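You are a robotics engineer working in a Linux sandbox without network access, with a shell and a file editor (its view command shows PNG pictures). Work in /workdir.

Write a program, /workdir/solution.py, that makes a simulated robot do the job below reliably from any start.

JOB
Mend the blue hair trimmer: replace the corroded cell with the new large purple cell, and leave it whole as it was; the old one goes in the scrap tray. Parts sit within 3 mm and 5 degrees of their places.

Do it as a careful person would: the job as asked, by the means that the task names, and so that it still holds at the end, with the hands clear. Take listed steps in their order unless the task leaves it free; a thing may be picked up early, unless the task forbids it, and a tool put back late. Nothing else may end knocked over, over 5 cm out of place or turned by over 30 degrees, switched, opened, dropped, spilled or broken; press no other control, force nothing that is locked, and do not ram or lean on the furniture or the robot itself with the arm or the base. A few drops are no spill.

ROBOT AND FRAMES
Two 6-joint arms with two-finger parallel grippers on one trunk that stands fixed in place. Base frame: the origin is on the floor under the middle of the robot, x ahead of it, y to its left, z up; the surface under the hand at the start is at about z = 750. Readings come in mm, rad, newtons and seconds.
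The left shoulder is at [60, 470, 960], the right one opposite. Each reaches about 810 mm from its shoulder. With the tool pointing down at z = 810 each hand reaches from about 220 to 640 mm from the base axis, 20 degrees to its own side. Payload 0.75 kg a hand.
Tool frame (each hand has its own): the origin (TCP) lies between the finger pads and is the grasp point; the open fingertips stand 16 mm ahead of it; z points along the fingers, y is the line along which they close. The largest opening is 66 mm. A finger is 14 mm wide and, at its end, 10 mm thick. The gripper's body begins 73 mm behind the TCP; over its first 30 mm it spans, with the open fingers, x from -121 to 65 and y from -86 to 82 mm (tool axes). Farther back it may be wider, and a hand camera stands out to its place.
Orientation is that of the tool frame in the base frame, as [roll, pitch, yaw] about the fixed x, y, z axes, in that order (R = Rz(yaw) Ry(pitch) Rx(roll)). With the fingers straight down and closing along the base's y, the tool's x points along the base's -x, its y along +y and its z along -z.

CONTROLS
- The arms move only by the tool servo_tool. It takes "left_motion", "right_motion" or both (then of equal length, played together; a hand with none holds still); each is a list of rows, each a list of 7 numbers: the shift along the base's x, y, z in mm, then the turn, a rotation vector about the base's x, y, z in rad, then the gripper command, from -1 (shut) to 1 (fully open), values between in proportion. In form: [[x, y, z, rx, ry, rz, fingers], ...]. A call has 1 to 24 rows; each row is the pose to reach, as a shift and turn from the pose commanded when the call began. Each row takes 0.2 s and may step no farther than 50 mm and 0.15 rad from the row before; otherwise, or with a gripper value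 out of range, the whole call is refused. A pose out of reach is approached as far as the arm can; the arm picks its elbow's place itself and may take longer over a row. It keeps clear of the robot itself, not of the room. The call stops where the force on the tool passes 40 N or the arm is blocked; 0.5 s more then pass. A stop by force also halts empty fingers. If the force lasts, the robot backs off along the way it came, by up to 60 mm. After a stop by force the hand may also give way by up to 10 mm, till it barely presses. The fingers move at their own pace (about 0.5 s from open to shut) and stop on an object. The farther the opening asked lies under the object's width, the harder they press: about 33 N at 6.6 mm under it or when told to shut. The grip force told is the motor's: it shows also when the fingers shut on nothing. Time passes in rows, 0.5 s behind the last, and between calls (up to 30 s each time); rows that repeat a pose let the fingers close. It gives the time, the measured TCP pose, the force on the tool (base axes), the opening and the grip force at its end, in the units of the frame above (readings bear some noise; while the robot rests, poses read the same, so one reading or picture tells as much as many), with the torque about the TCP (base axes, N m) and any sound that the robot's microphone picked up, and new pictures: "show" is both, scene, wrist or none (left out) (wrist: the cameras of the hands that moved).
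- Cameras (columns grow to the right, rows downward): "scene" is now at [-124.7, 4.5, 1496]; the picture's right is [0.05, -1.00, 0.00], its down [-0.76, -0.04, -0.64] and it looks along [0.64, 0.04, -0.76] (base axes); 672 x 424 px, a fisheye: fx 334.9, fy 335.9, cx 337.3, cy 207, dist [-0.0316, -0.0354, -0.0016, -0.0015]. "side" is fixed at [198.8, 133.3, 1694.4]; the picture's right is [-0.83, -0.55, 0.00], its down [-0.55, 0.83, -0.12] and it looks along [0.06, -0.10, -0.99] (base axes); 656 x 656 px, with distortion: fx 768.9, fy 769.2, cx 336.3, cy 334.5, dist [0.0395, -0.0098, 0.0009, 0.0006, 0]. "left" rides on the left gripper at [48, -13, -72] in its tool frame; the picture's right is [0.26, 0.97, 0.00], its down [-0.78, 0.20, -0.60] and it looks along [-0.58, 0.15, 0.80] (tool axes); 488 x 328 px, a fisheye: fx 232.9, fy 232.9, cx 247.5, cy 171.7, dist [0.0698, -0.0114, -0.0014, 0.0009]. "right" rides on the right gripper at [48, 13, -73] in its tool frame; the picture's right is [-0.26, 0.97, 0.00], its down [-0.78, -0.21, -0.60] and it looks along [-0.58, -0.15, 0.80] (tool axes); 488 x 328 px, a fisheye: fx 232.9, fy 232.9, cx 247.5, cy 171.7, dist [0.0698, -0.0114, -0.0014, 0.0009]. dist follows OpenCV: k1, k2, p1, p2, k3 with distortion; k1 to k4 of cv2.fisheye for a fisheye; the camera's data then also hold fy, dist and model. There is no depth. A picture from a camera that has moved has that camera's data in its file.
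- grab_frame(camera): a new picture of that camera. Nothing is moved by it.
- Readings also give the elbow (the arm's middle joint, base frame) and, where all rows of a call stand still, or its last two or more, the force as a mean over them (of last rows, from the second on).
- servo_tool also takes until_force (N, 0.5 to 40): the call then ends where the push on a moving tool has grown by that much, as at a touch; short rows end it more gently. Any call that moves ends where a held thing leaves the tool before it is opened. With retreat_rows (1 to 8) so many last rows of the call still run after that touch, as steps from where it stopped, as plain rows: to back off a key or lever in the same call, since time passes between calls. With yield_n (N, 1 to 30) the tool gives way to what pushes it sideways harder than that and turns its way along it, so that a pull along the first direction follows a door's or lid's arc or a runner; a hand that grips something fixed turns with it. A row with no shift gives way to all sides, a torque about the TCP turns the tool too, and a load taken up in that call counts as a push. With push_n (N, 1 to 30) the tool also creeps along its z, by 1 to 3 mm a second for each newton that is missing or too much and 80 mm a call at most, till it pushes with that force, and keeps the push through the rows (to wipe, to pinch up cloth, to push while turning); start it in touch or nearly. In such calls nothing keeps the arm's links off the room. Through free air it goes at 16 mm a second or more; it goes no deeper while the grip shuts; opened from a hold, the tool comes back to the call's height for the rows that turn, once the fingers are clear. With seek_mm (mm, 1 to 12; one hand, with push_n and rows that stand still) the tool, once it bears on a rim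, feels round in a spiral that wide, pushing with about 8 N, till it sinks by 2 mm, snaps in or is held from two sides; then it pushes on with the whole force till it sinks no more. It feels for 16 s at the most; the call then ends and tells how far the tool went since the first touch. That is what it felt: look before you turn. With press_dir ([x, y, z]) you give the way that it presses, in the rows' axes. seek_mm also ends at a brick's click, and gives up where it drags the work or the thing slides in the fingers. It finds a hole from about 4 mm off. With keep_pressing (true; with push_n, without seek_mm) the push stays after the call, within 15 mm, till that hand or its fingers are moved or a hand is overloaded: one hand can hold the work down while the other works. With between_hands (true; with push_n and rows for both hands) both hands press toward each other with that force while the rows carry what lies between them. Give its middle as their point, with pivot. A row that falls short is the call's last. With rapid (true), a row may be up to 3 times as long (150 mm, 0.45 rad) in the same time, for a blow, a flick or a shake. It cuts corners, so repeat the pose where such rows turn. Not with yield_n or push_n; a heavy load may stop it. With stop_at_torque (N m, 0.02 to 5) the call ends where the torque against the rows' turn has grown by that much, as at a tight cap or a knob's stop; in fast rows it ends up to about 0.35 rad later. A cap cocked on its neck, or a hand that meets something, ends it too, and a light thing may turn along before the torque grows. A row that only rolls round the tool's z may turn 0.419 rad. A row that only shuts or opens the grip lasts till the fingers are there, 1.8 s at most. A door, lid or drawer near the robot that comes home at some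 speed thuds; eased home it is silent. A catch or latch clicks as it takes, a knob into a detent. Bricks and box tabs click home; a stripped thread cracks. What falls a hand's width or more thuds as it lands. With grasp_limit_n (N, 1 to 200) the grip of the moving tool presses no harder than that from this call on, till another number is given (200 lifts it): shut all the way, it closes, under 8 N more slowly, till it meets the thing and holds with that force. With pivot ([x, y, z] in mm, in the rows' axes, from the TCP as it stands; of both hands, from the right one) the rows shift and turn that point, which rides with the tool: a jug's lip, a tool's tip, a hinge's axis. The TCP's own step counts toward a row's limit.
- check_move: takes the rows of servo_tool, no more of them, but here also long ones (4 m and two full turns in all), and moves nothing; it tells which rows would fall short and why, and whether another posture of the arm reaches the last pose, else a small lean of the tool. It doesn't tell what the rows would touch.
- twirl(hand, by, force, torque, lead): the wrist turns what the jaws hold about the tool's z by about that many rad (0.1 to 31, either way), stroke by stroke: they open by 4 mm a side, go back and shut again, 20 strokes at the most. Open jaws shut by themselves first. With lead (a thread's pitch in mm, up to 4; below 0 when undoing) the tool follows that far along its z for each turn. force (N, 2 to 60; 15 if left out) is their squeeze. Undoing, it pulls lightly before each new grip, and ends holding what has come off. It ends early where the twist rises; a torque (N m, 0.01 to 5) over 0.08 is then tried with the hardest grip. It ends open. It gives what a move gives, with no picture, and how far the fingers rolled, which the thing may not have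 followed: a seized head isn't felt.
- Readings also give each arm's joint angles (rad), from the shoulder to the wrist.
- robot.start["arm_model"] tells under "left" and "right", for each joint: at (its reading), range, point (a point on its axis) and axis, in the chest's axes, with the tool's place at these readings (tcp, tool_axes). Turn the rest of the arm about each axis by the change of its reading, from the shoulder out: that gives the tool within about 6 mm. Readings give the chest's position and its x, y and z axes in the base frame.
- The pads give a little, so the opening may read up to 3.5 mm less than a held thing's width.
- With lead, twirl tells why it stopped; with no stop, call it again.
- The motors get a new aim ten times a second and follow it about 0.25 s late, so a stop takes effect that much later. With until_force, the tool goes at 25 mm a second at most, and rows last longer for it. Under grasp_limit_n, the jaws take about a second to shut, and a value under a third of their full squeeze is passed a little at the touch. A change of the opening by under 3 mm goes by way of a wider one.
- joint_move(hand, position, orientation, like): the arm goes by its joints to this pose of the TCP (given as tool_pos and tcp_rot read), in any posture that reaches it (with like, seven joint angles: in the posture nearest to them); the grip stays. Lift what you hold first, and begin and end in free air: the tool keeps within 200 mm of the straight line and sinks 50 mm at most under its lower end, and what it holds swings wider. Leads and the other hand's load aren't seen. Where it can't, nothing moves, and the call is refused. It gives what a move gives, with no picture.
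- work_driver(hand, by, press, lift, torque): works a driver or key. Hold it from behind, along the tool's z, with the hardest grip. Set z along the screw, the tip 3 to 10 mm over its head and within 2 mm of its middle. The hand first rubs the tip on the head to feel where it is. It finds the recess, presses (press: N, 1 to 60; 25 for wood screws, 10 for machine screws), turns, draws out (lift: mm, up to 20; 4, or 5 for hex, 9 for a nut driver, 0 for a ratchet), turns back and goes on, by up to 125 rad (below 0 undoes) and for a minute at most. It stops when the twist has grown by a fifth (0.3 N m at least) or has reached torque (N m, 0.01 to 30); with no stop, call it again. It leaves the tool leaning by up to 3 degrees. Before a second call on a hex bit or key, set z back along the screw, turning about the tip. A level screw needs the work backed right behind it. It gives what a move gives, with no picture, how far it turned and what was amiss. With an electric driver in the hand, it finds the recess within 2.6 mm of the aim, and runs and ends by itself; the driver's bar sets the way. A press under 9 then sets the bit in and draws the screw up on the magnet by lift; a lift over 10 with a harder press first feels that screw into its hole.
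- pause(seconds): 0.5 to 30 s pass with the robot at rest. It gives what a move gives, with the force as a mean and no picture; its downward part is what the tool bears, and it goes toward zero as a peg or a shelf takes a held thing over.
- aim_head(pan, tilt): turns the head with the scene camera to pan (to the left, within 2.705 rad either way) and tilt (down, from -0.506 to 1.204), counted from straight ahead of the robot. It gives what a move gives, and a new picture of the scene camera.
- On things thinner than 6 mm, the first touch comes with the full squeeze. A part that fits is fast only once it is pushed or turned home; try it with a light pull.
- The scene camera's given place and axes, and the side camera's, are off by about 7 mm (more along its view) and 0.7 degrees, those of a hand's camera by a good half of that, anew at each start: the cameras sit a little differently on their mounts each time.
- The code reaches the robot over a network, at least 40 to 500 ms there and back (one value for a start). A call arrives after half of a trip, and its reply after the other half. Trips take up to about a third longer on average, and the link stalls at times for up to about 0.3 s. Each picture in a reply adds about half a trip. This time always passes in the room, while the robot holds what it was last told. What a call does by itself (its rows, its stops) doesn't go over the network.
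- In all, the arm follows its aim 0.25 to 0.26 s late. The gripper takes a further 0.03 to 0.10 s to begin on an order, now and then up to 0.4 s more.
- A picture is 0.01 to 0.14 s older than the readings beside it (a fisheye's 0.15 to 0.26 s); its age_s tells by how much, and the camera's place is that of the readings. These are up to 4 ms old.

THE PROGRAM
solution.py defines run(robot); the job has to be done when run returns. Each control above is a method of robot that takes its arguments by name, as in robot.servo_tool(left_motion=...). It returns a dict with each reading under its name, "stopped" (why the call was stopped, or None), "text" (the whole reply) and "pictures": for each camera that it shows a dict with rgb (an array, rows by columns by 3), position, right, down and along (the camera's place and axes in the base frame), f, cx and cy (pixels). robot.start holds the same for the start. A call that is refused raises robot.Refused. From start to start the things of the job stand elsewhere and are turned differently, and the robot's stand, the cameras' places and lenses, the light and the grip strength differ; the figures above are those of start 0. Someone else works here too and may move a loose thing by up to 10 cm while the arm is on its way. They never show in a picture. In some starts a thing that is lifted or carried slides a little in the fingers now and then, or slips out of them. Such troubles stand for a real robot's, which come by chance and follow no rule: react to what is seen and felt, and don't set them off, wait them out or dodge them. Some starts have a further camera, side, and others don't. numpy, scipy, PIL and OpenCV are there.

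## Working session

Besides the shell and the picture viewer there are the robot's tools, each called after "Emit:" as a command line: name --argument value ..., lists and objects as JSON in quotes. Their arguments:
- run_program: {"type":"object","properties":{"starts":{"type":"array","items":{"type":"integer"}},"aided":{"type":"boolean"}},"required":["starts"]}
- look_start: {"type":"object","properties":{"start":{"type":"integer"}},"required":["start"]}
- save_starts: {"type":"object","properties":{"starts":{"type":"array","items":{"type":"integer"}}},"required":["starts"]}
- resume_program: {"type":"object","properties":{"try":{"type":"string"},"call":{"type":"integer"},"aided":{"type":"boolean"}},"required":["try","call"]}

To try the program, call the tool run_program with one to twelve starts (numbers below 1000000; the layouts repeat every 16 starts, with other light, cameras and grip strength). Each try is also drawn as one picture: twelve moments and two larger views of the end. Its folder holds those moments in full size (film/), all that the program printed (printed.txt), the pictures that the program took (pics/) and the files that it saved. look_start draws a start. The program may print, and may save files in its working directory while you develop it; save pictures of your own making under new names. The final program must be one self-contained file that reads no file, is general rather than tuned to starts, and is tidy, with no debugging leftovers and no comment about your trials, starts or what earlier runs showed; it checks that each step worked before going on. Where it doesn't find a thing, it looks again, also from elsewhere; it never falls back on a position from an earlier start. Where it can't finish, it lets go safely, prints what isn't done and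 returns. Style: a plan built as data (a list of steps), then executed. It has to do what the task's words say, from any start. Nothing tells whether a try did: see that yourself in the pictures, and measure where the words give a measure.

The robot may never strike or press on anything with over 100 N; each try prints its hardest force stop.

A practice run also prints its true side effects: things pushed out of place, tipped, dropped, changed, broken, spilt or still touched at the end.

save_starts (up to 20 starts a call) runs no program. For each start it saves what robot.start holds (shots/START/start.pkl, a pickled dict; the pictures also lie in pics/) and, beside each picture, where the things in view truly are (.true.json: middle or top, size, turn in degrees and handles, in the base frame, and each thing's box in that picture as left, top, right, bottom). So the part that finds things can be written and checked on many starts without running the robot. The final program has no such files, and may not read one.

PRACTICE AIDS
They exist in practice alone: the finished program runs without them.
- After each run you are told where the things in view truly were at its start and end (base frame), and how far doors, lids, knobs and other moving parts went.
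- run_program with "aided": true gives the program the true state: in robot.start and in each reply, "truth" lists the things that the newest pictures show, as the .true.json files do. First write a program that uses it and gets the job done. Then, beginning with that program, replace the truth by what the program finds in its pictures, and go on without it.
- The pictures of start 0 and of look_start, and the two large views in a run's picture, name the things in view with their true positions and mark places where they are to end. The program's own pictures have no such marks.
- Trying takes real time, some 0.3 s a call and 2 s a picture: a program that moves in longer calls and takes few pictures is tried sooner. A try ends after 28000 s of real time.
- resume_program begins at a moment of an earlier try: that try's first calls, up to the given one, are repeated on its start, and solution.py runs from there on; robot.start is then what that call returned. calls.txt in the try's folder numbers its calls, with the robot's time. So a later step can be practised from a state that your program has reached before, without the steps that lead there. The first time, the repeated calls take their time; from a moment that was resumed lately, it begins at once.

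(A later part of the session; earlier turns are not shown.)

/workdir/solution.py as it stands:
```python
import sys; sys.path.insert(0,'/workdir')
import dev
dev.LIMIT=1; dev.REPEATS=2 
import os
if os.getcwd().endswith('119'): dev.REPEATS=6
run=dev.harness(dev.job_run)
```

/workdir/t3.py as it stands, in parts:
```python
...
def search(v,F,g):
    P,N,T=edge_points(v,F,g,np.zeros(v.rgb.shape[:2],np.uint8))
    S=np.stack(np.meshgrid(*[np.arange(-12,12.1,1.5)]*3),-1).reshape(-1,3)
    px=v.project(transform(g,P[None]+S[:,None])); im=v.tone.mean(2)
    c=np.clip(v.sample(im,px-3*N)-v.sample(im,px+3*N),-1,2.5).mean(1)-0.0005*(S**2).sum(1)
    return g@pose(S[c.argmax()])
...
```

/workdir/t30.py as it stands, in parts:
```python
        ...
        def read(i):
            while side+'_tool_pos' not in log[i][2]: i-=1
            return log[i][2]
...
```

```bash
cd /workdir; cat > t60.py <<'EOF'
import glob,re
# every cover offer in the logs: lower errors, presses, snap
for f in sorted(glob.glob('runs/0[34]*/out.txt')):
    L=open(f).read().split('\n'); i=0; out=[]
    while i<len(L):
        if 'lower 12' in L[i] and re.search(r'w=4\d',L[i]):
            j=i; s=''; last=''
            while j<len(L) and ('lower' in L[j] or 'press' in L[j] or '!!' in L[j]):
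                if 'snap' in L[j]: s+='S'
                elif 'press' in L[j]: s+='p'; lastp=re.search(r'F=\[(.*?)\]',L[j]).group(1).split()[-1]; s+=f'({lastp})'
                elif 'lower' in L[j]: s+='l'; last=L[j]
                j+=1
            e=re.search(r'\] lower \S+ (\w) .*?e=\[(.*?)\].*?\[(.*?)\].*F=\[(.*?)\]',last)
            out.append(f"{s} {e.group(1)} e={' '.join(e.group(2).split())} F={e.group(4).split()[-1]}"); i=j
        else: i+=1
    if out: print(f[5:-8],' | '.join(out))
EOF
python t60.py
```

```text
030_start1 lllllp(10.5)p(16.3)p(21.1) r e=-2.7 0.4 6.4 F=10.7
030_start10 llllSlp(9.7) r e=0.2 0.1 -0.1 F=5.
030_start12 lllllp(10.6)p(16.4)p(20.) r e=-0.9 0.1 3.6 F=6.5
030_start13 lllllSp(11.)p(16.) r e=-2.8 1.3 2.2 F=2.9
030_start14 lllllSp(8.7)p(13.9) r e=0.3 -0.1 1.7 F=2.7
030_start15 llllSlp(13.2) r e=-1.4 0.7 2.6 F=5.9
030_start5 llllSlp(13.6) r e=-0.1 0.3 0.2 F=7.6
030_start6 lllllp(12.)p(17.1)Sp(20.7) r e=-0.4 1.9 4.1 F=6.
030_start7 lllllSp(7.8)p(13.5) r e=0.4 0.7 0.7 F=2.4
030_start8 ll r e=2.2 -0.6 15.5 F=6.5 | ll r e=3.4 -0.6 15.5 F=8.6 | ll r e=1.4 1.6 15.3 F=7.2 | llll r e=-3.3 0.1 11.9 F=12.3 | lll r e=-4. 0.7 12.7 F=8.1 | ll r e=-2.3 -0.1 17. F=10.4 | llll r e=-2.8 0.1 11.6 F=9.7 | lll r e=-2.3 -0.3 12.1 F=7.5 | lll r e=-2.7 0.7 12.8 F=9.1
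030_start9 lllllSp(9.7)p(14.5) r e=-0.5 0.8 0.8 F=3.8
035_start48 lllllSp(7.1)p(11.6) r e=0.4 0. -1.3 F=0.5
035_start49 lllllSp(12.5)p(15.3) l e=-0.1 -1.1 1.9 F=4.5
035_start50 lllllSp(10.1)p(13.7) r e=0.1 0. 1.6 F=4.1
035_start51 lllllSp(9.)p(15.) r e=-0.7 0.8 1.9 F=2.6
035_start52 llllSlp(10.7) r e=0. -0.3 0.5 F=4.8
035_start53 lllllSp(10.1)p(13.9) r e=-0.4 0.7 3.2 F=7.5
035_start54 llllSlp(12.3) r e=-0.2 0.6 1.8 F=7.1
035_start55 lllllp(8.1)p(15.9)p(24.) l e=-0.4 -1.6 1.7 F=3.6
035_start56 lllllSp(10.5)p(14.5) r e=-2. -0.2 1.8 F=4.6
035_start57 lllllSp(6.6)p(14.1) r e=0.2 0.2 0.6 F=3.1
035_start58 lllllp(11.7)p(17.1)p(22.5) r e=-1.6 1.2 3.5 F=8.3 | lllllSp(8.7)p(14.5) r e=0.2 0.3 1.4 F=5.2
035_start59 lllllp(11.7)p(15.7)p(21.2) r e=-0.9 0.2 1.7 F=5.9
039_start49 lllllp(10.9)p(17.3)p(19.5) l e=-0.1 -0.5 1.6 F=4.6 | lllllp(8.3)p(15.)p(20.) l e=-0.4 -1.8 2.1 F=0.7 | lllllSp(13.9)p(16.5) l e=-1.1 0.4 2.3 F=7.9 | llllSlp(9.9) l e=0.6 0.2 -0.7 F=5.6 | lllllp(10.4)p(14.1)p(20.) r e=-1.4 -0.1 1.6 F=7.6
039_start50 lllllSp(11.4)p(14.7) r e=0.2 1. -0.4 F=3.4 | lllllSp(9.6)p(15.1) l e=-1.2 -0.9 1.4 F=3.5 | lllllp(12.3)p(17.2)p(20.2) r e=-0.7 0.6 2.7 F=6.8
039_start51 lllllp(13.7)p(17.7)p(22.9) r e=-0.7 0.5 2. F=5.5 | lllllp(12.)Sp(16.5)p(18.9) r e=0. 0.7 2.9 F=7.2 | lllllp(13.)p(17.9)p(24.4) r e=-0.5 0.2 1.8 F=6.3 | lllllSp(7.4)p(15.5) r e=-0.2 1.2 0.7 F=1.7 | lllllSp(10.6)p(15.7) r e=-0.2 1.4 1.2 F=2.8
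039_start52 lllllSp(5.8)p(10.2) r e=-1.2 -0. 1.3 F=2.5 | lllllp(12.7)p(18.3)p(22.5) r e=0.8 -0.5 2. F=6.9 | lllllp(12.1)p(20.3)p(24.1) r e=0.3 -0.4 2.2 F=7.6 | lllllp(15.1)p(18.6)p(24.7) r e=0.6 0.7 2.5 F=13.2 | lllllp(9.8)p(16.1)p(19.8) r e=-0.7 0.4 1.3 F=5.1
039_start55 lllllp(10.)p(17.)p(24.9) r e=-0.9 2.3 2.8 F=6.6 | lllllSp(11.5)p(15.5) l e=-0.4 -1.2 1.3 F=3.9 | lllllp(9.7)p(17.9)p(22.1) r e=-0.8 0.8 2.4 F=5.1 | lllllp(9.2)p(15.6)p(17.7) r e=-0.3 0.7 1.5 F=3.5 | lllllSp(9.3)p(16.6) r e=0.4 1.4 1.2 F=6.1
039_start57 lllllp(5.2)p(12.5)p(17.7) r e=0.2 -1. 0.4 F=1.7 | lllllp(8.5)p(14.1)p(17.6) r e=-1.9 1.4 2.5 F=6.4
039_start58 lllllp(14.5)p(17.2)p(22.9) r e=-0.9 -0.2 2.8 F=7.8 | lllllSp(12.1)p(15.5) r e=-0.6 0.2 1.3 F=3.1 | lllllp(15.2)p(16.9)p(21.1) r e=-0.9 0.3 4.4 F=8.1 | lllllp(15.1)p(18.1)p(22.8) r e=-1.7 -0.1 2.8 F=8.6 | lllllp(11.)p(17.7)p(24.3) r e=-1.3 0.3 2.5 F=11.8
039_start59 lllllSp(7.9)p(12.9) r e=0.1 0.8 -2.1 F=2.4 | lllllp(11.9)p(15.7)p(21.8) r e=-2.3 0.8 3. F=6.1 | llllSlp(9.9) r e=-0.5 0.9 1.2 F=5. | lllllp(12.5)Sp(15.7)p(21.7) r e=-2.2 0.4 2.8 F=8.9 | lllllp(9.6)p(14.1)p(18.4) l e=0.6 -0.7 2.2 F=4.
040_start50 lllllp(7.4)p(14.5)p(19.6) r e=-0.2 -0.8 1. F=5.2 | lllllSp(9.6)p(13.4) r e=0.4 0.4 0.1 F=2.6 | lllllp(10.6)p(14.)p(18.4) r e=0.7 0.1 1.5 F=6.2 | lllllp(9.1)p(14.4)p(19.4) r e=0. -0.1 -0.2 F=3.7 | lllllSp(6.9)p(11.3) r e=-0.9 0.5 0.2 F=2.5 | lllllp(10.2)p(15.5)p(19.3) r e=-0. -0. 1.9 F=6.2 | lllllSp(10.4)p(14.1) r e=-1.6 1.1 2.5 F=2.9 | lllllp(10.3)p(15.6)p(20.) r e=0.9 -0.3 0.1 F=3.6 | lllllp(6.5)p(11.7)p(16.7) r e=0.5 0.1 -0.6 F=2. | lllllp(5.9)p(12.3)p(17.8) r e=-1.6 0.6 2.5 F=4.9 | lllllp(7.8)p(14.)p(17.8) r e=-0.5 0.9 2.5 F=3.5
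040_start57 lllllp(7.9)p(14.6)p(19.9) r e=-1.5 1. 2.7 F=5.1 | lllllp(8.5)p(11.4)p(18.) r e=-0.6 -0.1 0.8 F=4.2 | lllllp(12.5)p(15.5)p(19.9) r e=1.1 -0.1 0.2 F=4.7 | lllllp(10.8)p(13.8)p(19.8) r e=-0. 0.1 0.3 F=5.4
040_start58 lllllp(3.1)Sp(12.)p(16.9) r e=-0.7 1. 2.6 F=5.1 | lllllp(12.)p(16.4)p(18.4) r e=-1. 1.5 2.5 F=5.9 | lllllp(11.8)p(14.4)p(20.1) r e=-0.2 0.5 2.1 F=6.2 | llllSlp(11.7) r e=0.2 -1. -0.6 F=2. | lllllp(12.5)p(17.2)p(23.5) r e=-0.5 1.2 2.1 F=6.9 | lllllp(8.1)p(15.6)p(19.8) r e=0.1 0.5 -0.1 F=3.2 | lllllp(11.3)p(15.9)p(21.2) r e=-0.1 0.8 2.1 F=6.7 | lllllp(6.7)p(15.2)p(15.2) r e=-2.5 1.2 3. F=4.9 | lllllp(6.6)p(11.6)p(17.2) r e=0.2 -0.5 -0.7 F=2.9 | lllllp(11.)p(14.6)p(20.9) r e=-1. 0.7 1. F=3.8 | lllllp(8.)p(13.2)p(19.4) r e=0. -0.2 1.1 F=4.8 | lllllp(8.9)p(13.8)p(20.9) r e=-0.1 -0.2 0.7 F=5.
040_start59 lllllSp(6.5)p(12.7) r e=-1.5 -0.5 -0.3 F=2.5 | lllllp(9.3)p(12.9)p(17.8) r e=1.3 -0. -1.7 F=2.7 | lllllp(8.)p(13.4)p(18.9) r e=1. 1.2 -1.3 F=2.2 | lllllp(7.3)p(12.8)p(18.6) r e=0.7 1.3 -0.7 F=0.4 | lllllp(5.7)p(12.9)p(17.4) r e=-0.8 -0.2 -0.3 F=0.5 | lllllp(7.6)p(14.8)p(17.5) r e=0. 0. 0.1 F=4. | lllllp(12.)p(15.)p(20.6) r e=-0.5 -0.3 -0.9 F=6.9 | lllllp(8.6)p(14.2)p(17.3) r e=0.2 0.7 -0.5 F=2.3 | lllllp(7.2)p(13.4)p(17.3) r e=0.6 0.7 0.1 F=2.1
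041_start50 lllllp(11.7)p(15.2)p(18.2) r e=-1.3 1.1 2.2 F=4.9 | lllllSp(12.7)p(15.9) l e=-0.1 0.4 0.1 F=3.5
041_start59 lllllp(12.3)p(16.2)p(20.1) r e=0.8 1.7 -0. F=4.7 | lllllp(12.2)p(18.7)p(26.6) l e=2.6 0.9 1.7 F=7.4 | lllllp(14.1)p(19.)p(23.4) l e=0.5 0.1 2.5 F=7.1 | llllSlp(13.) l e=0.1 0.6 0.3 F=7.6
041_start61 lllllp(9.3)p(12.6)p(20.4) r e=-0.5 -0.5 -0.1 F=2.9 | lllllSp(8.5)p(14.8) r e=-0.9 -0.1 1.1 F=2.4
041_start62 lllllp(10.9)p(16.9)p(21.9) l e=0.1 -0.4 -0.5 F=3.9
043_start64 llll r e=-1.5 2.3 9.9 F=10.8 | lllllp(17.6)Sp(15.6)p(18.4) r e=-1.1 1.5 8.8 F=12.2
043_start68 lllllp(9.6)p(15.7)p(21.) r e=0. -0.5 -0.3 F=8.2 | llllSlp(13.1) r e=1.7 -1.2 -0.7 F=3.
043_start69 lllllSp(10.2)p(16.) r e=0.5 -0.2 0.9 F=2.8
043_start71 lllllSp(9.1)p(13.3) l e=-0.4 -0.6 1. F=1.8
044_start100 lllllSp(10.7)p(12.3) r e=-0.1 1.9 1.1 F=3.6
044_start101 lllllSp(12.2)p(13.6) r e=-0.7 0.6 0.9 F=3.1
044_start102 lllllp(12.3)p(16.7)p(20.3) r e=-1.7 0.4 6.1 F=6.2 | llllSlp(11.2) r e=-0.5 0.4 1.2 F=10.
044_start103 llllSlp(14.5) l e=0.1 -1. 0.6 F=2.5 | lllllp(15.2)p(20.5)p(24.6) l e=0.3 -0.6 2.6 F=7.5 | lllllSp(12.)p(18.9) l e=-0.3 -0.7 2.7 F=7.6
044_start104 lllllp(11.7)p(15.5)p(21.2) r e=-1.9 0.3 1.8 F=6.8 | lllllp(12.9)p(15.8)p(21.9) r e=-1.1 0.3 4.2 F=8. | lllllp(11.2)p(18.1)p(20.5) r e=-1.6 -0.1 3.7 F=8.3 | lllllp(9.3)p(14.7)p(19.7) r e=-1.7 0.2 2.2 F=4.
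044_start105 lllllSp(8.8)p(13.3) r e=-0.7 0.7 1.1 F=4.2
044_start106 lllllSp(8.6)p(14.4) r e=-0.1 1.1 0.6 F=3.3
044_start107 llllSlp(15.3) l e=0.1 0.5 0.3 F=5.4
044_start96 llllSlp(13.4) r e=0.6 0.8 0.5 F=3.8
044_start97 lllllSp(5.9)p(12.3) r e=0.1 -0.2 -1. F=2.7
044_start98 lllllSp(10.6)p(14.7) r e=-0.1 0.5 0.1 F=4.1
045_start100 lllllp(16.3)p(18.1)p(22.9) r e=1.5 2.2 5.6 F=9.4 | lllllp(11.9)p(16.2)p(17.6) r e=1. -2.8 1.3 F=7.8 | lllllp(13.1)p(18.5)p(21.3) r e=0.1 1.2 1.8 F=9.6 | lllllp(8.5)p(14.4)p(18.3) r e=2.1 -1.5 3.6 F=4.2
045_start106 llllSlp(7.7) r e=-0.4 -0.8 -0.3 F=2.8
045_start97 lllllSp(6.5)p(11.1) r e=-1.3 -0.2 1.4 F=1.3
045_start99 lllllSp(10.1)p(16.4) r e=0.5 0.4 1.9 F=5.7
046_start100 lllllp(14.7)p(17.5)p(21.9) l e=2.6 -0.4 5.4 F=12. | lllllp(11.9)p(15.9)p(20.3) l e=0.5 0.4 2.7 F=9.4 | lllllp(11.2)p(17.)p(18.9) l e=0.5 -0.8 2.5 F=7.2 | llllSlp(12.1) l e=0.6 0. -0. F=2.8
046_start60 llllSlp(11.5) l e=0.1 -0.2 0.2 F=1.1
046_start62 llll r e=-0.9 0.6 9.2 F=9.3 | lllllSp(8.4)p(13.5) r e=0.2 -0.3 -0. F=3.9
048_start113 lllllSp(7.8)p(13.5) l e=0.4 0.3 0.1 F=2.4
048_start119 lllllSp(8.3)p(13.) r e=-1.7 -0.2 0.9 F=3.3
```

```bash
cd /workdir; cat src/e_shapes.py src/e_top.py src/f_belief.py
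```

```text
# ---------------------------------------------------------------- shapes (mm)
# The trimmer's frame lies on the bench under its middle, x toward the tail; the cover shares it.
# A cell's frame is at its middle, with the white plus end toward -x.

DARKER = (-0.33, -0.33, -0.33)
BRIGHTER = (0.33, 0.33, 0.33)
LESS_RED = (-0.7, -0.3, 0.0)
MORE_RED = (0.7, 0.3, 0.0)
BLUER = (-0.9, 0.0, 0.55)
BODY_HALF_WIDTH = CubicSpline((-59.5, -30, 0, 30, 60, 90), (21.2, 22.57, 22.36, 22.25, 21.1, 19.2))
RIM_Z = 11.5
CELL_SEAT = pose((52.3, 0, 13))


# edges: what is fitted to a picture; hull: points round the thing; rest_z: its frame's height on the
# bench; body: (colour, from x, to x, half width, height) of the patch that it is sought by; mark: the
# like of a patch that tells its ends apart; doubt: how well a fit can tell its three shifts and three turns.
class Shape(namedtuple("Shape", "edges hull rest_z body mark doubt")):
    @property
    def colour(self):
        return self.body[0]

    @property
    def round(self):
        return self.colour in ("pink", "purple")

    @property
    def middle(self):
        return (self.hull.min(0) + self.hull.max(0)) / 2


def body_outline(inset):
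    corner, radius = np.linspace(math.pi / 2, 0, 7), 8 - inset
    x = np.r_[np.linspace(-59.5, 83.5, 14), 85.5 + radius * np.cos(corner)]
    return np.c_[x, BODY_HALF_WIDTH(x) - 8 + radius * np.r_[np.ones(14), np.sin(corner)]]


def nose_outline(inset):
    corner, radius = np.linspace(0, math.pi / 2, 7), 8.2 - inset
    x = np.r_[-82.3 - radius * np.cos(corner), -59.5]
    return np.c_[x, np.interp(x, (-88, -59.5), (19.3, 21.7)) - 8.2 + radius * np.r_[np.sin(corner), 1]]


def rounded(side_z, face_z):
    """(height, inset) pairs of a rounded edge between a side and the top or bottom face."""
    return [(side_z + (face_z - side_z) * math.sin(angle), abs(face_z - side_z) * (1 - math.cos(angle)))
            for angle in np.linspace(0, math.pi / 2, 6)]


def housing(outline, levels):
    half = np.array([(x, y, z) for z, inset in levels for x, y in outline(inset)])
    return np.vstack([half, half * (1, -1, 1)])


def patch(first, last, half_width, z, radius=0.5):
    """A closed clockwise line round a level rectangle with rounded corners."""
    angles = np.linspace(0, math.pi / 2, 6)
    x, y = (last - first) / 2 - radius * (1 - np.sin(angles)), half_width - radius * (1 - np.cos(angles))
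    x, y = np.r_[x, x[::-1], -x, -x[::-1], x[0]], np.r_[y, -y[::-1], -y, y[::-1], y[0]]
    return np.c_[x + (first + last) / 2, y, np.full(len(x), z)]


def cylinder(first, last, radius, z=0.0, flat=0.0):
    angles = np.linspace(0, 2 * math.pi, 33)
    y = radius * np.cos(angles) + flat * np.sign(np.cos(angles))
    return np.vstack([np.c_[np.full(33, x), y, z + radius * np.sin(angles)] for x in (first, last)])


def ring(x, radius, z, tint):
    points = cylinder(x, x, radius, z)[:33][::-1]
    return Seam(points, points - (x, 0, z), tint)


NOSE = housing(nose_outline, rounded(5, 0) + rounded(22.3, 26))
BUTTON = Seam(patch(-7.6, 12.8, 6.6, 29.2, 6.3), UP, MORE_RED)


def closed_trimmer():
    body = housing(body_outline, rounded(5, 0) + rounded(23, 27))
    edges = [Solid(body, LESS_RED, [Solid(NOSE + (1.5, 0, 0))]),
             Solid(NOSE, None, [Solid(body - (1.5, 0, 0))]),
             Seam([(-59.5, -17.5, 27), (-59.5, 17.5, 27)], UP, LESS_RED), BUTTON]
    x = np.linspace(-58, 84, 15)
    for side in (1, -1):
        line = np.c_[x, side * BODY_HALF_WIDTH(x), np.full(15, RIM_Z)]
        edges.append(Seam(line[::side], (0, side, 0), (-0.3, 0, 1.0)))
    return Shape(edges, np.vstack([body, NOSE]), BENCH_Z,
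                 ("blue", -59, 93, 20, 23), ("grey", -88, -63, 17), (0.3, 0.3, 0.5, 0.02, 0.008, 0.005))


def loose_cover():
    body = housing(body_outline, [(RIM_Z, 0)] + rounded(23, 27))
    return Shape([Solid(body, BLUER), BUTTON], body, BENCH_Z - 9.7,
                 ("blue", -59, 93, 20, 23), ("white", -6, 11, 5), (0.3, 0.3, 0.6, 0.03, 0.008, 0.005))


def open_trimmer(loaded):
    body = housing(body_outline, rounded(5, 0) + [(RIM_Z, -0.2)])
    nose = Solid(NOSE, None, [Solid(body - (1.5, 0, 0))])
    motor = Solid(cylinder(-47.5, -10.9, 10.6, 11.5, 3.8), BRIGHTER, [nose])
    cell = [Solid(cylinder(19.8, 84.7, 9.5, 13), (0.6, 0, 0.3))] if loaded else []
    contact = Solid(np.vstack([patch(14.6, 18.1, 7.1, z) for z in (8, 17.3)]), (1.0, -0.5, -0.5), [motor] + cell)
    side = np.c_[body_outline(1.8), np.full(21, RIM_Z)]
    edges = [nose, motor, contact,
             Solid(body, DARKER, [Solid(NOSE + (1.5, 0, 0)), motor] + cell),
             Seam(np.vstack([side, side[::-1] * (1, -1, 1)]), UP, DARKER, [motor, nose] + cell),
             Seam(patch(-7.9, 12.5, 14.3, 7.7), UP, (-0.5, 0, 1.0), [motor, contact] + cell),
             Seam(patch(-2.7, 7.3, 5, 15.2), UP, (0.6, 0.3, 0), [motor, contact])]
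    if loaded:
        edges += cell + [ring(34.1, 9.5, 13, (0.5, -1.5, 0.5))]
    else:
        edges += [Seam(patch(33.4, 44.1, 5.8, 1.5), UP, BRIGHTER, [motor, contact]),
                  Seam(patch(44.1, 71.5, 4.5, 1.5), UP, DARKER, [motor, contact])]
    return Shape(edges, np.vstack([body, NOSE]), BENCH_Z,
                 ("black", -59, 92, 21, 11), ("blue", -8, 12, 13), (0.3, 0.3, 0.6, 0.04, 0.01, 0.005))


def loose_cell(colour):
    sleeve = Solid(cylinder(-17.4, 32.5, 8.9), (0.7, -1.5, 0.8), [Solid(cylinder(-31.6, -16.4, 8.9))])
    cap = Solid(cylinder(-31.6, -17.4, 8.9), None, [Solid(cylinder(-18.4, 32.5, 8.9))])
    return Shape([sleeve, cap, ring(-17.4, 8.9, 0, (0, -1, 0))], cylinder(-32.5, 32.5, 9), BENCH_Z + 9,
                 (colour, -17, 32, 7.5, 2), ("white", -31, -19, 7), (0.3, 0.3, 0.8, 3.0, 0.03, 0.008))


END_FOR_END = turned(pose(), UP * math.pi, (7.55, 0, 0))  # a cell turned about the middle of its sleeve


def scrap_tray():
    walls = np.vstack([patch(-58, 58, 46, z, 8) for z in (0, 24)])
    return Shape([Solid(walls, (0.7, -1.0, -0.2))], walls, BENCH_Z,
                 ("red", -56, 56, 44, 15), None, (2, 2, 15, 0.1, 0.1, 0.03))


CLOSED, LOADED, EMPTY, COVER = closed_trimmer(), open_trimmer(True), open_trimmer(False), loose_cover()
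# A cover on its back has a shape of its own, whose frame is turned over so that its z points up again.
UPTURN = turned(pose(), (math.pi, 0, 0), COVER.middle)
UPTURNED = COVER._replace(edges=[Solid(transform(UPTURN, COVER.hull), BLUER)], mark=None)


def tilt_of(shape, frame):
    """How far a shape at a pose is from lying level; a cell's roll doesn't count."""
    return math.asin(abs(frame[2, 0])) if shape.round else math.acos(min(frame[2, 2], 1))


def finger_edges(width):
    """The fingertips' outline as the hand's camera sees it, in the tool frame."""
    edges = []
    for side in (1, -1):
        line = np.array([(14.8, 16.3, -15), (8.9, 0.5, 17), (-1.5, 0.5, 15.8), (-19.9, 5.6, -35)])
        line = ((line + (0, width / 2, 0)) * (1, side, 1))[::-side]
        for start, end in zip(line, line[1:]):
            trim = 1.2 * unit(end - start)
            edges.append(Seam([start + trim, end - trim], (0.5, 0, -0.85), DARKER))
    return edges


def finger_solids(width):
    tip = np.array([(14.8, 16.3, -15), (8.9, 0.5, 17), (-1.5, 0.5, 15.8), (-19.9, 5.6, -35),
                    (-30, 8, -62), (20, 6, -35), (24, 40, -45), (20, 40, -70)])
    return [Solid((tip + (0, width / 2, 0)) * (1, side, 1)) for side in (1, -1)]


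# ---------------------------------------------------------------- searching the bench from above

MAP_STEP = 2.5
MAP_CORNER = np.array([170.0, -650.0])
MAP_POINTS = MAP_CORNER + MAP_STEP * np.moveaxis(np.mgrid[:220, :520], 0, -1)


def top_view(view, z):
    """Log colours of the level plane at a height, on the map's grid, and where the picture shows it."""
    pixels = view.project(transform(inverse(view.pose), np.dstack([MAP_POINTS, np.full(MAP_POINTS.shape[:2], z)])))
    return np.log(view.sample(view.rgb, pixels) + 8), view.sample(np.float32(view.hidden == 0), pixels) > 0.99


def likeness(colour, logs, shown):
    """How much (0 to 1) each point of a top view has the named colour."""
    red, blue = logs[..., 0] - logs[..., 1], logs[..., 2] - logs[..., 1]
    magenta = np.clip(np.minimum(red, blue) / 0.2, 0, 1)
    bluish = np.clip((blue - red + 0.2) / 0.3, 0, 1)
    measures = {
        "blue": lambda: (blue - red) / 0.3 - magenta,
        "black": lambda: np.maximum(np.minimum((np.percentile(logs[shown, 1], 70) - logs[..., 1] - 0.6) / 0.5,
                                               (0.5 - blue + red) / 0.2), magenta),
        "grey": lambda: np.maximum((blue - red + 0.22) / 0.18, magenta),
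        "purple": lambda: magenta * bluish,
        "pink": lambda: magenta * (1.2 - bluish),
        "red": lambda: np.minimum((red - 0.45) / 0.25, (blue + 0.7 * red) / 0.2 - 0.5) - magenta,
        "white": lambda: (logs.min(2) - cv2.blur(logs.min(2), (15, 15))) / 0.3,
    }
    return np.float32(np.clip(measures[colour](), 0, 1) * shown)


def colour_at(view, seen, middle, reaches):
    """The log colour of a level patch of a thing; not a number if it is mostly hidden."""
    pixels = view.project(transform(seen, lattice(reaches, (3, 3, 1))[None] + middle))
    shown = view.sample(np.float32(view.hidden == 0), pixels) > 0.99
    return np.median(np.log(view.sample(view.rgb, pixels)[shown] + 8), 0) if shown.mean() > 0.3 else np.full(3, np.nan)


def colour_cast(view):
    """The log ratio of blue to red that the grey fingers have in a hand's picture."""
    return np.median(np.log(view.rgb[view.hidden > 0] + 8) @ (-1, 0, 1))


def miscoloured(view, shape, seen):
    """Whether the colours speak against a fit that the edges allow.

    The two cells differ only in colour; the closed trimmer's blue has to stop at the nose, not at the tail.
    """
    if shape.round:
        red, green, blue = colour_at(view, seen, (-2, 0, 0), (12, 3, 0))
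        bluish = blue - red - colour_cast(view)
        return min(red, blue) < green + 0.05 or (bluish < 0.22 if shape.colour == "purple" else bluish > 0.33)
    if shape is not CLOSED:
        return False
    nose, front, back, tail = (colour_at(view, seen, (x, 0, 26.5), (6, 12, 0)) @ (-1, 0, 1)
                               for x in (-71, -50, 55, 76))
    return front - nose < 0.06 or back - tail > 0.25


def covered(points, first, last, half_width):
    """Which points, given in a thing's frame, lie on a rectangle along its x."""
    return (points[..., 0] >= first) & (points[..., 0] <= last) & (np.abs(points[..., 1]) <= half_width)


def within(distance, point):
    """The map's points that lie within a distance of a point."""
    return np.linalg.norm(MAP_POINTS - point[:2], axis=2) < distance


def mean_over(grid, mask):
    return cv2.filter2D(grid, -1, np.float32(mask / mask.sum()), borderType=cv2.BORDER_REPLICATE)


def sightings(view, shape, region, count):
    """Where in a region a picture shows a shape's colours, the likeliest first: a pose for each way round."""
    colour, first, last, half_width, height = shape.body
    logs, shown = top_view(view, shape.rest_z + height)
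    body, half_length = likeness(colour, logs, shown), (last - first) / 2
    possible = np.where(shown, body, np.float32(0.15))
    size = int(math.hypot(half_length + 15, half_width + 15) / MAP_STEP)
    offsets = MAP_STEP * np.moveaxis(np.mgrid[-size:size + 1, -size:size + 1], 0, -1)
    best, yaws = np.zeros_like(body), np.zeros_like(body)
    for yaw in np.radians(range(0, 180, 5)):
        points = offsets @ rotation(UP * yaw)[:2, :2]
        inner = covered(points, -half_length, half_length, half_width)
        around = (covered(points, -half_length - 14, half_length + 14, half_width + 14)
                  & ~covered(points, -half_length - 4, half_length + 4, half_width + 4))
        score = (mean_over(possible, inner) - 1.5 * mean_over(body, around)) * region
        yaws[score > best] = yaw
        best = np.maximum(best, score)

    def marked(frame):
        local = (MAP_POINTS - frame[:2, 3]) @ frame[:2, :2]
        return likeness(shape.mark[0], logs, shown)[covered(local, *shape.mark[1:])].sum() if shape.mark else 0

    found = []
    while len(found) < count and best.max() > 0.2:
        index = np.unravel_index(best.argmax(), best.shape)
        both = [flat_pose(*MAP_POINTS[index], yaws[index] + turn, shape.rest_z) @ pose((-(first + last) / 2, 0, 0))
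                for turn in (0, math.pi)]
        found.append(sorted(both, key=marked, reverse=True))
        best[within(half_length + 20, MAP_POINTS[index])] = 0
    return found


def blueness(view):
    """How blue (1) or not (-1) each pixel of a hand's picture is, beside the grey of the fingers."""
    ratio = np.log((view.rgb[..., 2] + 8) / (view.rgb[..., 0] + 8))
    return np.float32(np.clip((ratio - colour_cast(view) - 0.3) / 0.15, -1, 1))


def fallen_pose(views, shape, guess):
    """The pose of the cover or the closed trimmer, whichever way up it lies, from several pictures of a hand.

    From starts all the way round, the cover's outline is moved onto the blue. The edges and the white button
    choose among the results.
    """
    hull, button = COVER.hull[::2] - COVER.middle, lattice((6, 3, 0), (3, 3, 1)) + BUTTON.points.mean(0)
    blues = [cv2.morphologyEx(cv2.medianBlur(blueness(view), 3), cv2.MORPH_CLOSE, np.ones((13, 13)))
             * (view.hidden == 0) for view in views]
    scale = np.array([1, 1, 1, 0.01, 0.01, 0.01])

    def mismatch(change, start):
        total = 0.0
        for view, blue in zip(views, blues):
            pixels = view.project(transform(inverse(view.pose) @ moved(start, change * scale), hull))
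            mask = cv2.fillConvexPoly(np.zeros_like(view.hidden), cv2.convexHull(np.int32(pixels + 0.5)), 1)
            total -= cv2.mean(blue, mask)[0] * cv2.countNonZero(mask)
        return total

    def merit(view, result):
        blue = view.sample(blueness(view) * (view.hidden == 0), view.project(transform(result.seen, button[None])))
        return result.count * result.share - 20 * blue.mean() * BUTTON.curve(result.seen)[1].all()

    results = []
    for yaw, roll in itertools.product((0, math.pi), np.radians(range(0, 360, 45))):
        start = raised(guess, 10) @ pose(COVER.middle, rotation(UP * yaw) @ rotation((roll, 0, 0)))
        change = optimize.minimize(mismatch, np.zeros(6), (start,), "Nelder-Mead", options=dict(
            initial_simplex=12 * np.eye(7, 6), xatol=0.5, fatol=20, maxfev=400)).x
        frame = moved(start, change * scale) @ pose(-COVER.middle)
        fits = [best_fit(view, shape.edges, inverse(view.pose) @ frame, (5, 5, 5, 0.15, 0.06, 0.05),
                         lattice((4, 4, 4), (2, 2, 2))) for view in views]
        results.append((sum(map(merit, views, fits)), views[-1].pose @ fits[-1].seen))
    return max(results, key=lambda result: result[0])[1]


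def bare_bench(view):
    """The map's points that show bare bench: large, bright, even areas and the joints between them."""
    logs, shown = top_view(view, BENCH_Z + 4)
    logs = cv2.GaussianBlur(logs, (0, 0), 0.8)
    slope = np.hypot(*np.gradient(logs, axis=(0, 1))).max(2)
    warm = logs[..., 2] - logs[..., 0] < 0.05
    even = shown & warm & (slope < 0.035) & (logs[..., 1] > np.percentile(logs[shown, 1], 80) - 0.8)
    labels, _ = ndimage.label(ndimage.binary_opening(even, iterations=2))
    largest = np.argsort(-np.bincount(labels.ravel(), minlength=3)[1:])[:2] + 1
    gaps = [ndimage.distance_transform_edt(labels != label) if (labels == label).sum() > 2500
            else np.full(labels.shape, 99.0) for label in largest]
    bare = (np.minimum(*gaps) <= 2) | (gaps[0] + gaps[1] <= 11)
    specks, _ = ndimage.label(~bare)
    return bare | (np.bincount(specks.ravel())[specks] < 40)


def at_points(grid, points):
    """A map's values at points."""
    index = np.clip(np.round((points[..., :2] - MAP_CORNER) / MAP_STEP).astype(int), 0, np.array(grid.shape) - 1)
    return grid[index[..., 0], index[..., 1]]


def footprint(thing, border=0.0):
    """The map's points that a thing stands over, or that lie within so many mm of it."""
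    corners = (transform(thing.pose, thing.shape.hull)[:, :2] - MAP_CORNER) / MAP_STEP
    mask = np.zeros(MAP_POINTS.shape[:2], np.uint8)
    cv2.fillConvexPoly(mask, cv2.convexHull(np.int32(np.round(corners[:, ::-1]))), 1)
    return ndimage.distance_transform_edt(mask == 0) * MAP_STEP <= border


class Room:
    """How much free bench there is round each point: what is bare, less the given things and taken places."""

    def __init__(self, bare, things, taken, snags):
        self.snags = snags
        for point in taken:
            bare = bare & ~within(60, point)
        clear = np.ones_like(bare)
        for thing in things:
            clear &= ~footprint(thing)
        depth = ndimage.distance_transform_edt
        self.free, self.clear = (MAP_STEP * (depth(mask) - depth(~mask)) for mask in (bare & clear, clear))

    def spots(self, shape, near, shunned=None):
        """(cost, pose) of the free places for a shape that leave room to work on the thing `shunned`.

        Cheap ones are roomy, like the pose `near`, toward the middle of the bench, and reached over free bench.
        """
        low, high = shape.hull.min(0), shape.hull.max(0)
        free = np.where(footprint(shunned, high[1] + 33), 0, self.free) if shunned else self.free
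        spine = np.linspace(low[0] + high[1], high[0] - high[1], 7)
        ways = lattice((400, 600, 0), (20, 20, 1))[:, :2]
        places, lengths = near[:2, 3] + ways, np.linalg.norm(ways, axis=1)
        passed = transform(near, np.outer(spine, (1, 0, 0)))[:, :2] + np.linspace(0, ways, 12)[:, :, None]
        costs = (lengths * (1 / 120 + (at_points(self.free, passed).min(2) < high[1]).mean(0) / 90)
                 + (np.maximum(np.abs(places[:, 1]) - 180, 0) / 60) ** 2)
        for turn in np.radians(range(-180, 180, 10)):
            axes = rotation(UP * (yaw_of(near) + turn))
            gaps = at_points(free, places[:, None] + spine[:, None] * axes[:2, 0]).min(1) - high[1]
            totals = costs + abs(turn) + (np.maximum(45 - gaps, 0) / 12) ** 2
            for place, cost in zip(places[gaps > 8], totals[gaps > 8]):
                yield cost, pose((*place, shape.rest_z), axes)


# ---------------------------------------------------------------- where things are

class Thing:
    """A thing of the job. Its pose is None while it is held or sits in the trimmer."""

    def __init__(self, belief, name, shape):
        self.belief, self.name, self.shape = belief, name, shape
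        self.states = belief.extend(self, [1] * 6)
        self.pose = None
        self.askew = self.lost = False

    def correct(self, change):
        if self.pose is not None:
            self.pose = moved(self.pose, change)

    def put(self, frame, doubt=15.0):
        """Take the thing to lie at a pose, give or take so many mm; flat on the bench unless it is askew."""
        self.pose = frame if self.askew else flat_pose(*frame[:2, 3], yaw_of(frame), self.shape.rest_z)
        loose = float(self.askew)
        self.belief.forget(self.states, (doubt, doubt, 10 * loose, 0.1 * loose, 0.1 * loose, doubt * 0.005))


class Belief:
    """Kalman filter over the errors of the arms' readings and the poses of the things."""

    def __init__(self):
        self.covariance = np.zeros((0, 0))
        self.owners = []

    def extend(self, owner, spread):
        self.owners.append(owner)
        first = len(self.covariance)
        self.covariance = linalg.block_diag(self.covariance, np.diag(np.square(spread)))
        return np.arange(first, first + len(spread))

    def forget(self, states, spread):
        self.covariance[states, :] = self.covariance[:, states] = 0
        self.loosen(states, spread)

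    def loosen(self, states, spread):
        self.covariance[states, states] += np.square(spread)

    def tilt_doubt(self, owner):
        return math.sqrt(self.covariance[owner.states[3:5], owner.states[3:5]].max())

    def drift(self, arm):
        """The errors change with the arm's posture."""
        change = difference(arm.last_look, arm.read_pose)
        way, angle = norm(change[:3]), min(norm(change[3:]), 1.5)
        self.loosen(arm.states, [0.6 + 0.008 * way + 5 * angle] * 3 + [0.002 + 4e-5 * way + 0.025 * angle] * 3)
        arm.last_look = arm.read_pose

    def update(self, arm, thing, found, information, share):
        """Take in a pose at which an arm's camera has found a thing, making a share of the correction."""
        axes = linalg.block_diag(found[:3, :3], found[:3, :3])
        noise = np.linalg.inv(information / 2 + np.diag([1e-4] * 3 + [1.0] * 3))
        noise += np.diag(np.square(thing.shape.doubt))
        noise = axes @ noise @ axes.T
        slopes = np.zeros((6, len(self.covariance)))
        slopes[:, arm.states] = -np.eye(6)
        slopes[:3, arm.states[3:]] = np.cross(np.eye(3), found[:3, 3] - arm.pose[:3, 3])
        slopes[:, thing.states] = np.eye(6)
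        miss = difference(thing.pose, found)
        for states, spread in ((thing.states, (10, 10, 0, 0, 0, 0.1)), (arm.states, [5] * 3 + [0.03] * 3),
                               (None, None)):
            weight = np.linalg.inv(slopes @ self.covariance @ slopes.T + noise)
            if states is None or miss @ weight @ miss < 14:
                break
            self.loosen(states, spread)
        gain = self.covariance @ slopes.T @ weight
        self.covariance -= gain @ slopes @ self.covariance
        self.covariance = (self.covariance + self.covariance.T) / 2
        change = share * gain @ miss
        for owner in self.owners:
            owner.correct(change[owner.states])
```

```bash
cd /workdir; grep -l "seek_mm" -r runs/*/solution.py bak *.py 2>/dev/null | head; grep -n "wiggle\|rock\|jiggle" -r bak/*/*.py dev.py lib.py | cut -c1-160 | head -20; cat > t61.py <<'EOF'
import glob,re
for f in sorted(glob.glob('runs/0[34]*/out.txt')):
    L=open(f).read().split('\n'); i=0; out=[]
    while i<len(L):
        if (' press ' in L[i] or ('snap' in L[i] and '!!' in L[i] and ' press ' in L[i+1])):
            j=i; s=''; w=None
            while j<len(L) and (' press ' in L[j] or '!!' in L[j]):
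                if 'snap' in L[j]: s='S'
                elif ' press ' in L[j]: w=float(re.search(r'w=(\S+)',L[j]).group(1))
                j+=1
            prev=[l for l in L[:i] if 'see' in l or 'held' in l][-1]
            if j<len(L) and 'snap' in L[i-1]+L[i-2]: s='S'
            if w is not None and (w>35 or (w<5 and 'cover' in prev)): out.append(('F' if w<5 else 'o')+(s or '-'))
            i=max(j,i+1)
        else: i+=1
    if any(o[0]=='F' for o in out): print(f[5:-8],' '.join(out))
EOF
python t61.py
```

```text
Traceback (most recent call last):
  File "/workdir/t61.py", line 9, in <module>
    elif ' press ' in L[j]: w=float(re.search(r'w=(\S+)',L[j]).group(1))
                                    ^^^^^^^^^^^^^^^^^^^^^^^^^^^^^^^^
AttributeError: 'NoneType' object has no attribute 'group'
```

```bash
cd /workdir; sed -i "s/' press ' in L/'] press ' in L/g" t61.py; sed -i "s/elif '\] press ' in L\[j\]: w=/elif '] press ' in L[j] and 'w=' in L[j]: w=/" t61.py; python t61.py; ls runs | sed 's/_.*//' | uniq | tr '\n' ' '; sed -n '/^def drill_cell_misfit/,/^def /p' dev.py | cut -c1-200; grep -n "^def " dev.py
```

```text
046_start100 F- o- o- o- oS
046_start60 F- oS
046_start62 F- F- oS
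046_start97 F- FS
002 003 004 005 006 007 008 009 010 011 012 013 014 015 016 017 018 019 020 021 022 023 024 025 026 027 028 029 030 031 032 033 034 035 036 037 038 039 040 041 042 043 044 045 046 047 048 def drill_cell_misfit(px,times=2):
    rng=np.random.default_rng(int(abs(px.start['left_tool_pos'][0]*1000))+SEED); left=[times]; offer=Job.offer
    def offer2(job,hand,part,aside):
        if part is job.new_cell and left[0]>0:
            left[0]-=1; aside=(rng.choice((-1,1))*rng.uniform(3,9),rng.uniform(-5,5),0); print('Trouble: MISFIT',np.array(aside))
        return offer(job,hand,part,aside)
    Job.offer=offer2
_hunt=Job.hunt; _HUNTS=[0]
def hunt(job,thing,views):
5:def _slim(r):
22:def tell(rig,arm,tag='',target=None):
30:def harness(fn):
42:def overlay(v,feats,seen,s=2,im=None,gamma=0.6):
51:def shape_name(t): return 'closed' if t.shape is CLOSED else 'loaded' if t.shape is LOADED else 'empty' if t.shape is EMPTY else t.name.split()[0]
52:def _note(rig,arm,view,thing,res):
63:def attempt(job,step):
70:def resume(px,path,stepname):
77:def commands_at(path,n):
87:def truth_line(px,tag,names=('purple','shell','cover')):
90:def tru(px,name):
93:def drop(hand,way):
99:def recover(job,step):
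104:def flips():
110:def drill_cover(px,count=8,flip=(3,)):
139:def tell2(rig,arm,tag='',target=None):
146:def study(hand,thing):
149:def load_job(px,path,stepname):
156:def drill_fit(px,count=5):
172:def tru2(px,key):
176:def drill_slips(px,quota={'trimmer':1,'cover':0,'new cell':2,'corroded cell':1},chance=0.4,misfit=0):
210:def drill_cell_misfit(px,times=2):
218:def hunt(job,thing,views):
225:def drill_seat(px,quota,chance=0.35):
```

```bash
cd /workdir; sed -n '156,175p' dev.py | cut -c1-240; for r in 044_start104 035_start55 035_start59 041_start62; do echo $r; sed -n '/STEP put_cover_on/,/STEP put_trimmer/p' runs/$r/out.txt | grep "snap\|Trouble\|press\|STUDY" | cut -c1-120 | tail -5; done; grep -h "Done\|Not done" runs/040_start58/out.txt runs/040_start59/out.txt runs/039_start52/out.txt | cut -c1-200
```

```text
def drill_fit(px,count=5):
    rng=np.random.default_rng(int(abs(px.start['left_tool_pos'][0]*1000))+SEED)
    job=Job(px); cover=job.cover; job.attempt(Job.survey); job.attempt(Job.take_cover_off)
    sight=Hand.sight; OFF=[0,0]
    def s2(hand,target,places):
        sight(hand,target,places); target.pose=target.pose@pose((OFF[0],OFF[1],0)); OFF.append(hand)
    Hand.sight=s2
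    for i,dy in enumerate(rng.permutation([-3.7,-3,3,3.7])[:count]):
        OFF[:]=[0,dy]; print('TRY',dy)
        try:
            job.lay_aside(cover); job.need(job.trimmer); job.set_in(cover); a=job.rig.snapped
            cover.fitting=COVER_FITTING._replace(press_points=COVER_FITTING.press_points[:1]); job.press_home(cover)
            h=OFF[-1]; print(f'Done fit {h.side[0]} cam {(inverse(h.held)@h.mount)[1,3]:.0f} dy {dy} n {len(OFF)-2} ->',"hand" if a else "tips" if job.rig.snapped else "NO")
        except Failure as f: print('Trouble: drill',f); job.clear_hands()
        if i<count-1 and not job.attempt(Job.take_cover_off): break
TRUE_NAME={'trimmer':'large trimmer shell','cover':'blue trimmer cover','new cell':'large purple cell','corroded cell':'corroded'}
def tru2(px,key):
    for r in [l[2] for l in px.log[::-1]]+[px.start]:
        for t in r.get('truth') or []:
            if key in t['name'] and 'centre' in t: return f"{[int(v) for v in t['centre']]} y{t.get('yaw')} t{t.get('tilt')}"
044_start104
[307] press r t=611.3 e=[0. 0. 0.] [0. 0. 0.] F=[ 2.7 -0.4  9.3] w=44.2 m=0.21
[308] press r t=613.0 e=[0. 0. 0.] [0. 0. 0.] F=[-0.3  0.6 14.7] w=44.2 m=0.21
[309] press r t=614.8 e=[0. 0. 0.] [0. 0. 0.] F=[-5.3  2.2 19.7] w=44.2 m=0.22
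[328] !! t=652.4 ['heard: snap']
[329] press l t=654.2 e=[0. 0. 0.] [0. 0. 0.] F=[-2.  -2.2 12.5] w=0.3 m=0.26
035_start55
[227] press l t=368.8 e=[0. 0. 0.] [0. 0. 0.] F=[-0.2  1.   8.1] w=44.7 m=0.45
[228] press l t=370.4 e=[0. 0. 0.] [0. 0. 0.] F=[-1.9 -0.9 15.9] w=44.7 m=0.45
[229] press l t=371.9 e=[0. 0. 0.] [0. 0. 0.] F=[-2.9 -0.9 24. ] w=44.7 m=0.45
[243] !! t=390.6 ['heard: snap']
[244] press l t=392.2 e=[0. 0. 0.] [0. 0. 0.] F=[ 0.3  1.3 14.8] w=0.0 m=0.50
035_start59
Trouble: no hand gets at the trimmer
Trouble: no hand gets at the trimmer
Trouble: no hand gets at the trimmer
Trouble: no hand gets at the trimmer
Trouble: no hand gets at the trimmer
041_start62
Trouble: the left hand can't take the cover where it has to go
Trouble: the left hand can't take the cover where it has to go
Trouble: the left hand can't take the cover where it has to go
Trouble: the left hand can't take the cover where it has to go
Trouble: the left hand can't take the cover where it has to go
Done fit r cam 17 dy -3.0 n 1 -> hand
Done fit r cam 21 dy 3.0 n 3 -> hand
Done fit r cam 18 dy 3.7 n 4 -> NO
Done fit r cam 16 dy -3.7 n 4 -> NO
Done fit r cam 11 dy 3.7 n 1 -> hand
Done fit r cam 10 dy -3.7 n 4 -> NO
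Done fit r cam 11 dy 2.25 n 1 -> hand
Done fit r cam -10 dy 3.0 n 1 -> NO
Done fit r cam -10 dy 1.5 n 1 -> tips
Done fit r cam -9 dy -3.0 n 1 -> NO
Done fit r cam 13 dy -2.25 n 1 -> NO
```

```bash
cd /workdir; cat > solution.py <<'EOF'
def run(robot):
    def show(tag):
        r=robot.grab_frame(camera='right')
        print(tag,r.get('heard'),[(t['name'][6:20],t['centre'],t.get('yaw'),t.get('tilt')) for t in r.get('truth',[]) if any(k in t['name'] for k in ('shell','cover','purple')) and 'centre' in t])
        r=robot.grab_frame(camera='scene')
        print(tag,r.get('heard'),[(t['name'][6:20],t['centre'],t.get('yaw'),t.get('tilt')) for t in r.get('truth',[]) if any(k in t['name'] for k in ('shell','cover','purple')) and 'centre' in t])
    s=robot.start; print(s.get('heard'),s['right_tool_pos'],s['right_force'],s['right_width'])
    show('pressed')
    for dz in (4,4,4,4,6,8):
        r=robot.servo_tool(right_motion=[[0,0,dz,0,0,0,-1]]*3); print(r.get('heard'),r['right_tool_pos'],r['right_force'])
    show('lifted')
EOF
```

```text
(no output)
```

Emit:
resume_program --try "047_start113" --call 271 --aided true

```text
start 113: the program ran to its end; ended at 454 s after 10 calls; force stops 0; side effects: tr body is still touched; tr cover is still touched; picture: runs/049_start113/film.png
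truly, at the start (base frame, mm): large trimmer shell middle [475.0, 71.0, 764.0], turned -90.0 degrees; large purple cell middle [374.0, 96.0, 759.0], turned 171.0 degrees; blue trimmer cover middle [475.0, 54.0, 769.0], turned -90.0 degrees; scrap tray top [380.0, -185.0, 754.0], turned -90.0 degrees; scrap tray middle [380.0, -185.0, 762.0], turned -90.0 degrees; new parts tray middle [375.0, 220.0, 756.0], turned -90.0 degrees; flux brush middle [568.0, -253.0, 754.0], turned -92.0 degrees; battery cell middle [605.0, -80.0, 759.0], turned 180.0 degrees; battery cell middle [605.0, -38.0, 759.0], turned 180.0 degrees; spare cell tray middle [605.0, -40.0, 754.0], turned 90.0 degrees; brass wool pot middle [634.0, -168.0, 766.0], turned 90.0 degrees; battery cell middle [605.0, 4.0, 759.0], turned 180.0 degrees; flux tin lid middle [634.0, -248.0, 768.0], turned 90.0 degrees; flux tin middle [634.0, -248.0, 761.0], turned 90.0 degrees; cell charger plug middle [625.0, 327.0, 806.0], turned 0.0 degrees; cell charger cord middle [634.0, 235.0, 757.0]
truly, at the end (base frame, mm): large trimmer shell middle [442.0, 29.0, 764.0], turned -104.0 degrees; large purple cell middle [429.0, -22.0, 763.0], turned -104.0 degrees; blue trimmer cover middle [438.0, 12.0, 769.0], turned -104.0 degrees; corroded cell middle [384.0, -181.0, 763.0], turned 90.0 degrees; scrap tray top [380.0, -185.0, 754.0], turned -90.0 degrees; battery cell middle [605.0, 4.0, 759.0], turned 180.0 degrees; battery cell middle [605.0, -38.0, 759.0], turned 180.0 degrees; spare cell tray middle [605.0, -40.0, 754.0], turned 90.0 degrees; battery cell middle [605.0, -80.0, 759.0], turned 180.0 degrees; scrap tray middle [380.0, -185.0, 762.0], turned -90.0 degrees; new parts tray middle [375.0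, 220.0, 756.0], turned -90.0 degrees; charger button middle [658.0, 120.0, 775.0], slid to -0.0 (shut 0.0, open 1.0); cell charger middle [670.0, 90.0, 768.0], turned -90.0 degrees; brass wool pot middle [634.0, -168.0, 766.0], turned 90.0 degrees; cell charger spring contact middle [687.0, 112.0, 780.0], slid to -0.6 (shut -1.0, open 2.0); flux brush middle [568.0, -253.0, 754.0], turned -92.0 degrees
truly, parts that move: contact cleaner nozzle slides from 0 (shut) to 3 (open) mm: -0 at the start, -0 to -0 on the way, -0 at the end; charger button slides from 0 (shut) to 1 (open) mm: -0 at the start, -0 to -0 on the way, -0 at the end; cell charger spring contact slides from -1 (shut) to 2 (open) mm: -0.6 at the start, -0.6 to -0.6 on the way, -0.6 at the end; cell tester spring contact slides from -1 (shut) to 2 (open) mm: -0.6 at the start, -0.6 to -0.6 on the way, -0.6 at the end
None [445.4, 18.7, 783.1] [1.6, 4.0, 17.5] 44.6
pressed None [('trimmer shell', [449.0, 40.0, 764.0], -106.0, 0), ('purple cell', [434.0, -10.0, 763.0], -106.0, 0), ('rimmer cover', [444.0, 24.0, 769.0], -106.0, 0)]
pressed None [('trimmer shell', [449.0, 40.0, 764.0], -106.0, 0), ('purple cell', [434.0, -10.0, 763.0], -106.0, 0), ('rimmer cover', [444.0, 24.0, 769.0], -106.0, 0)]
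None [444.7, 17.8, 783.0] [3.1, 6.3, 15.2]
None [443.7, 16.5, 783.0] [5.2, 6.8, 13.8]
None [442.9, 14.9, 783.1] [4.3, 6.5, 11.5]
None [442.2, 13.5, 782.9] [3.2, 6.7, 10.6]
None [440.8, 11.1, 783.1] [4.3, 6.1, 7.3]
None [439.0, 8.1, 783.1] [5.6, 6.3, 5.4]
lifted None [('trimmer shell', [442.0, 29.0, 764.0], -104.0, 0), ('purple cell', [429.0, -22.0, 763.0], -104.0, 0), ('rimmer cover', [438.0, 12.0, 769.0], -104.0, 0)]
lifted None [('trimmer shell', [442.0, 29.0, 764.0], -104.0, 0), ('purple cell', [429.0, -22.0, 763.0], -104.0, 0), ('rimmer cover', [438.0, 12.0, 769.0], -104.0, 0)]
```

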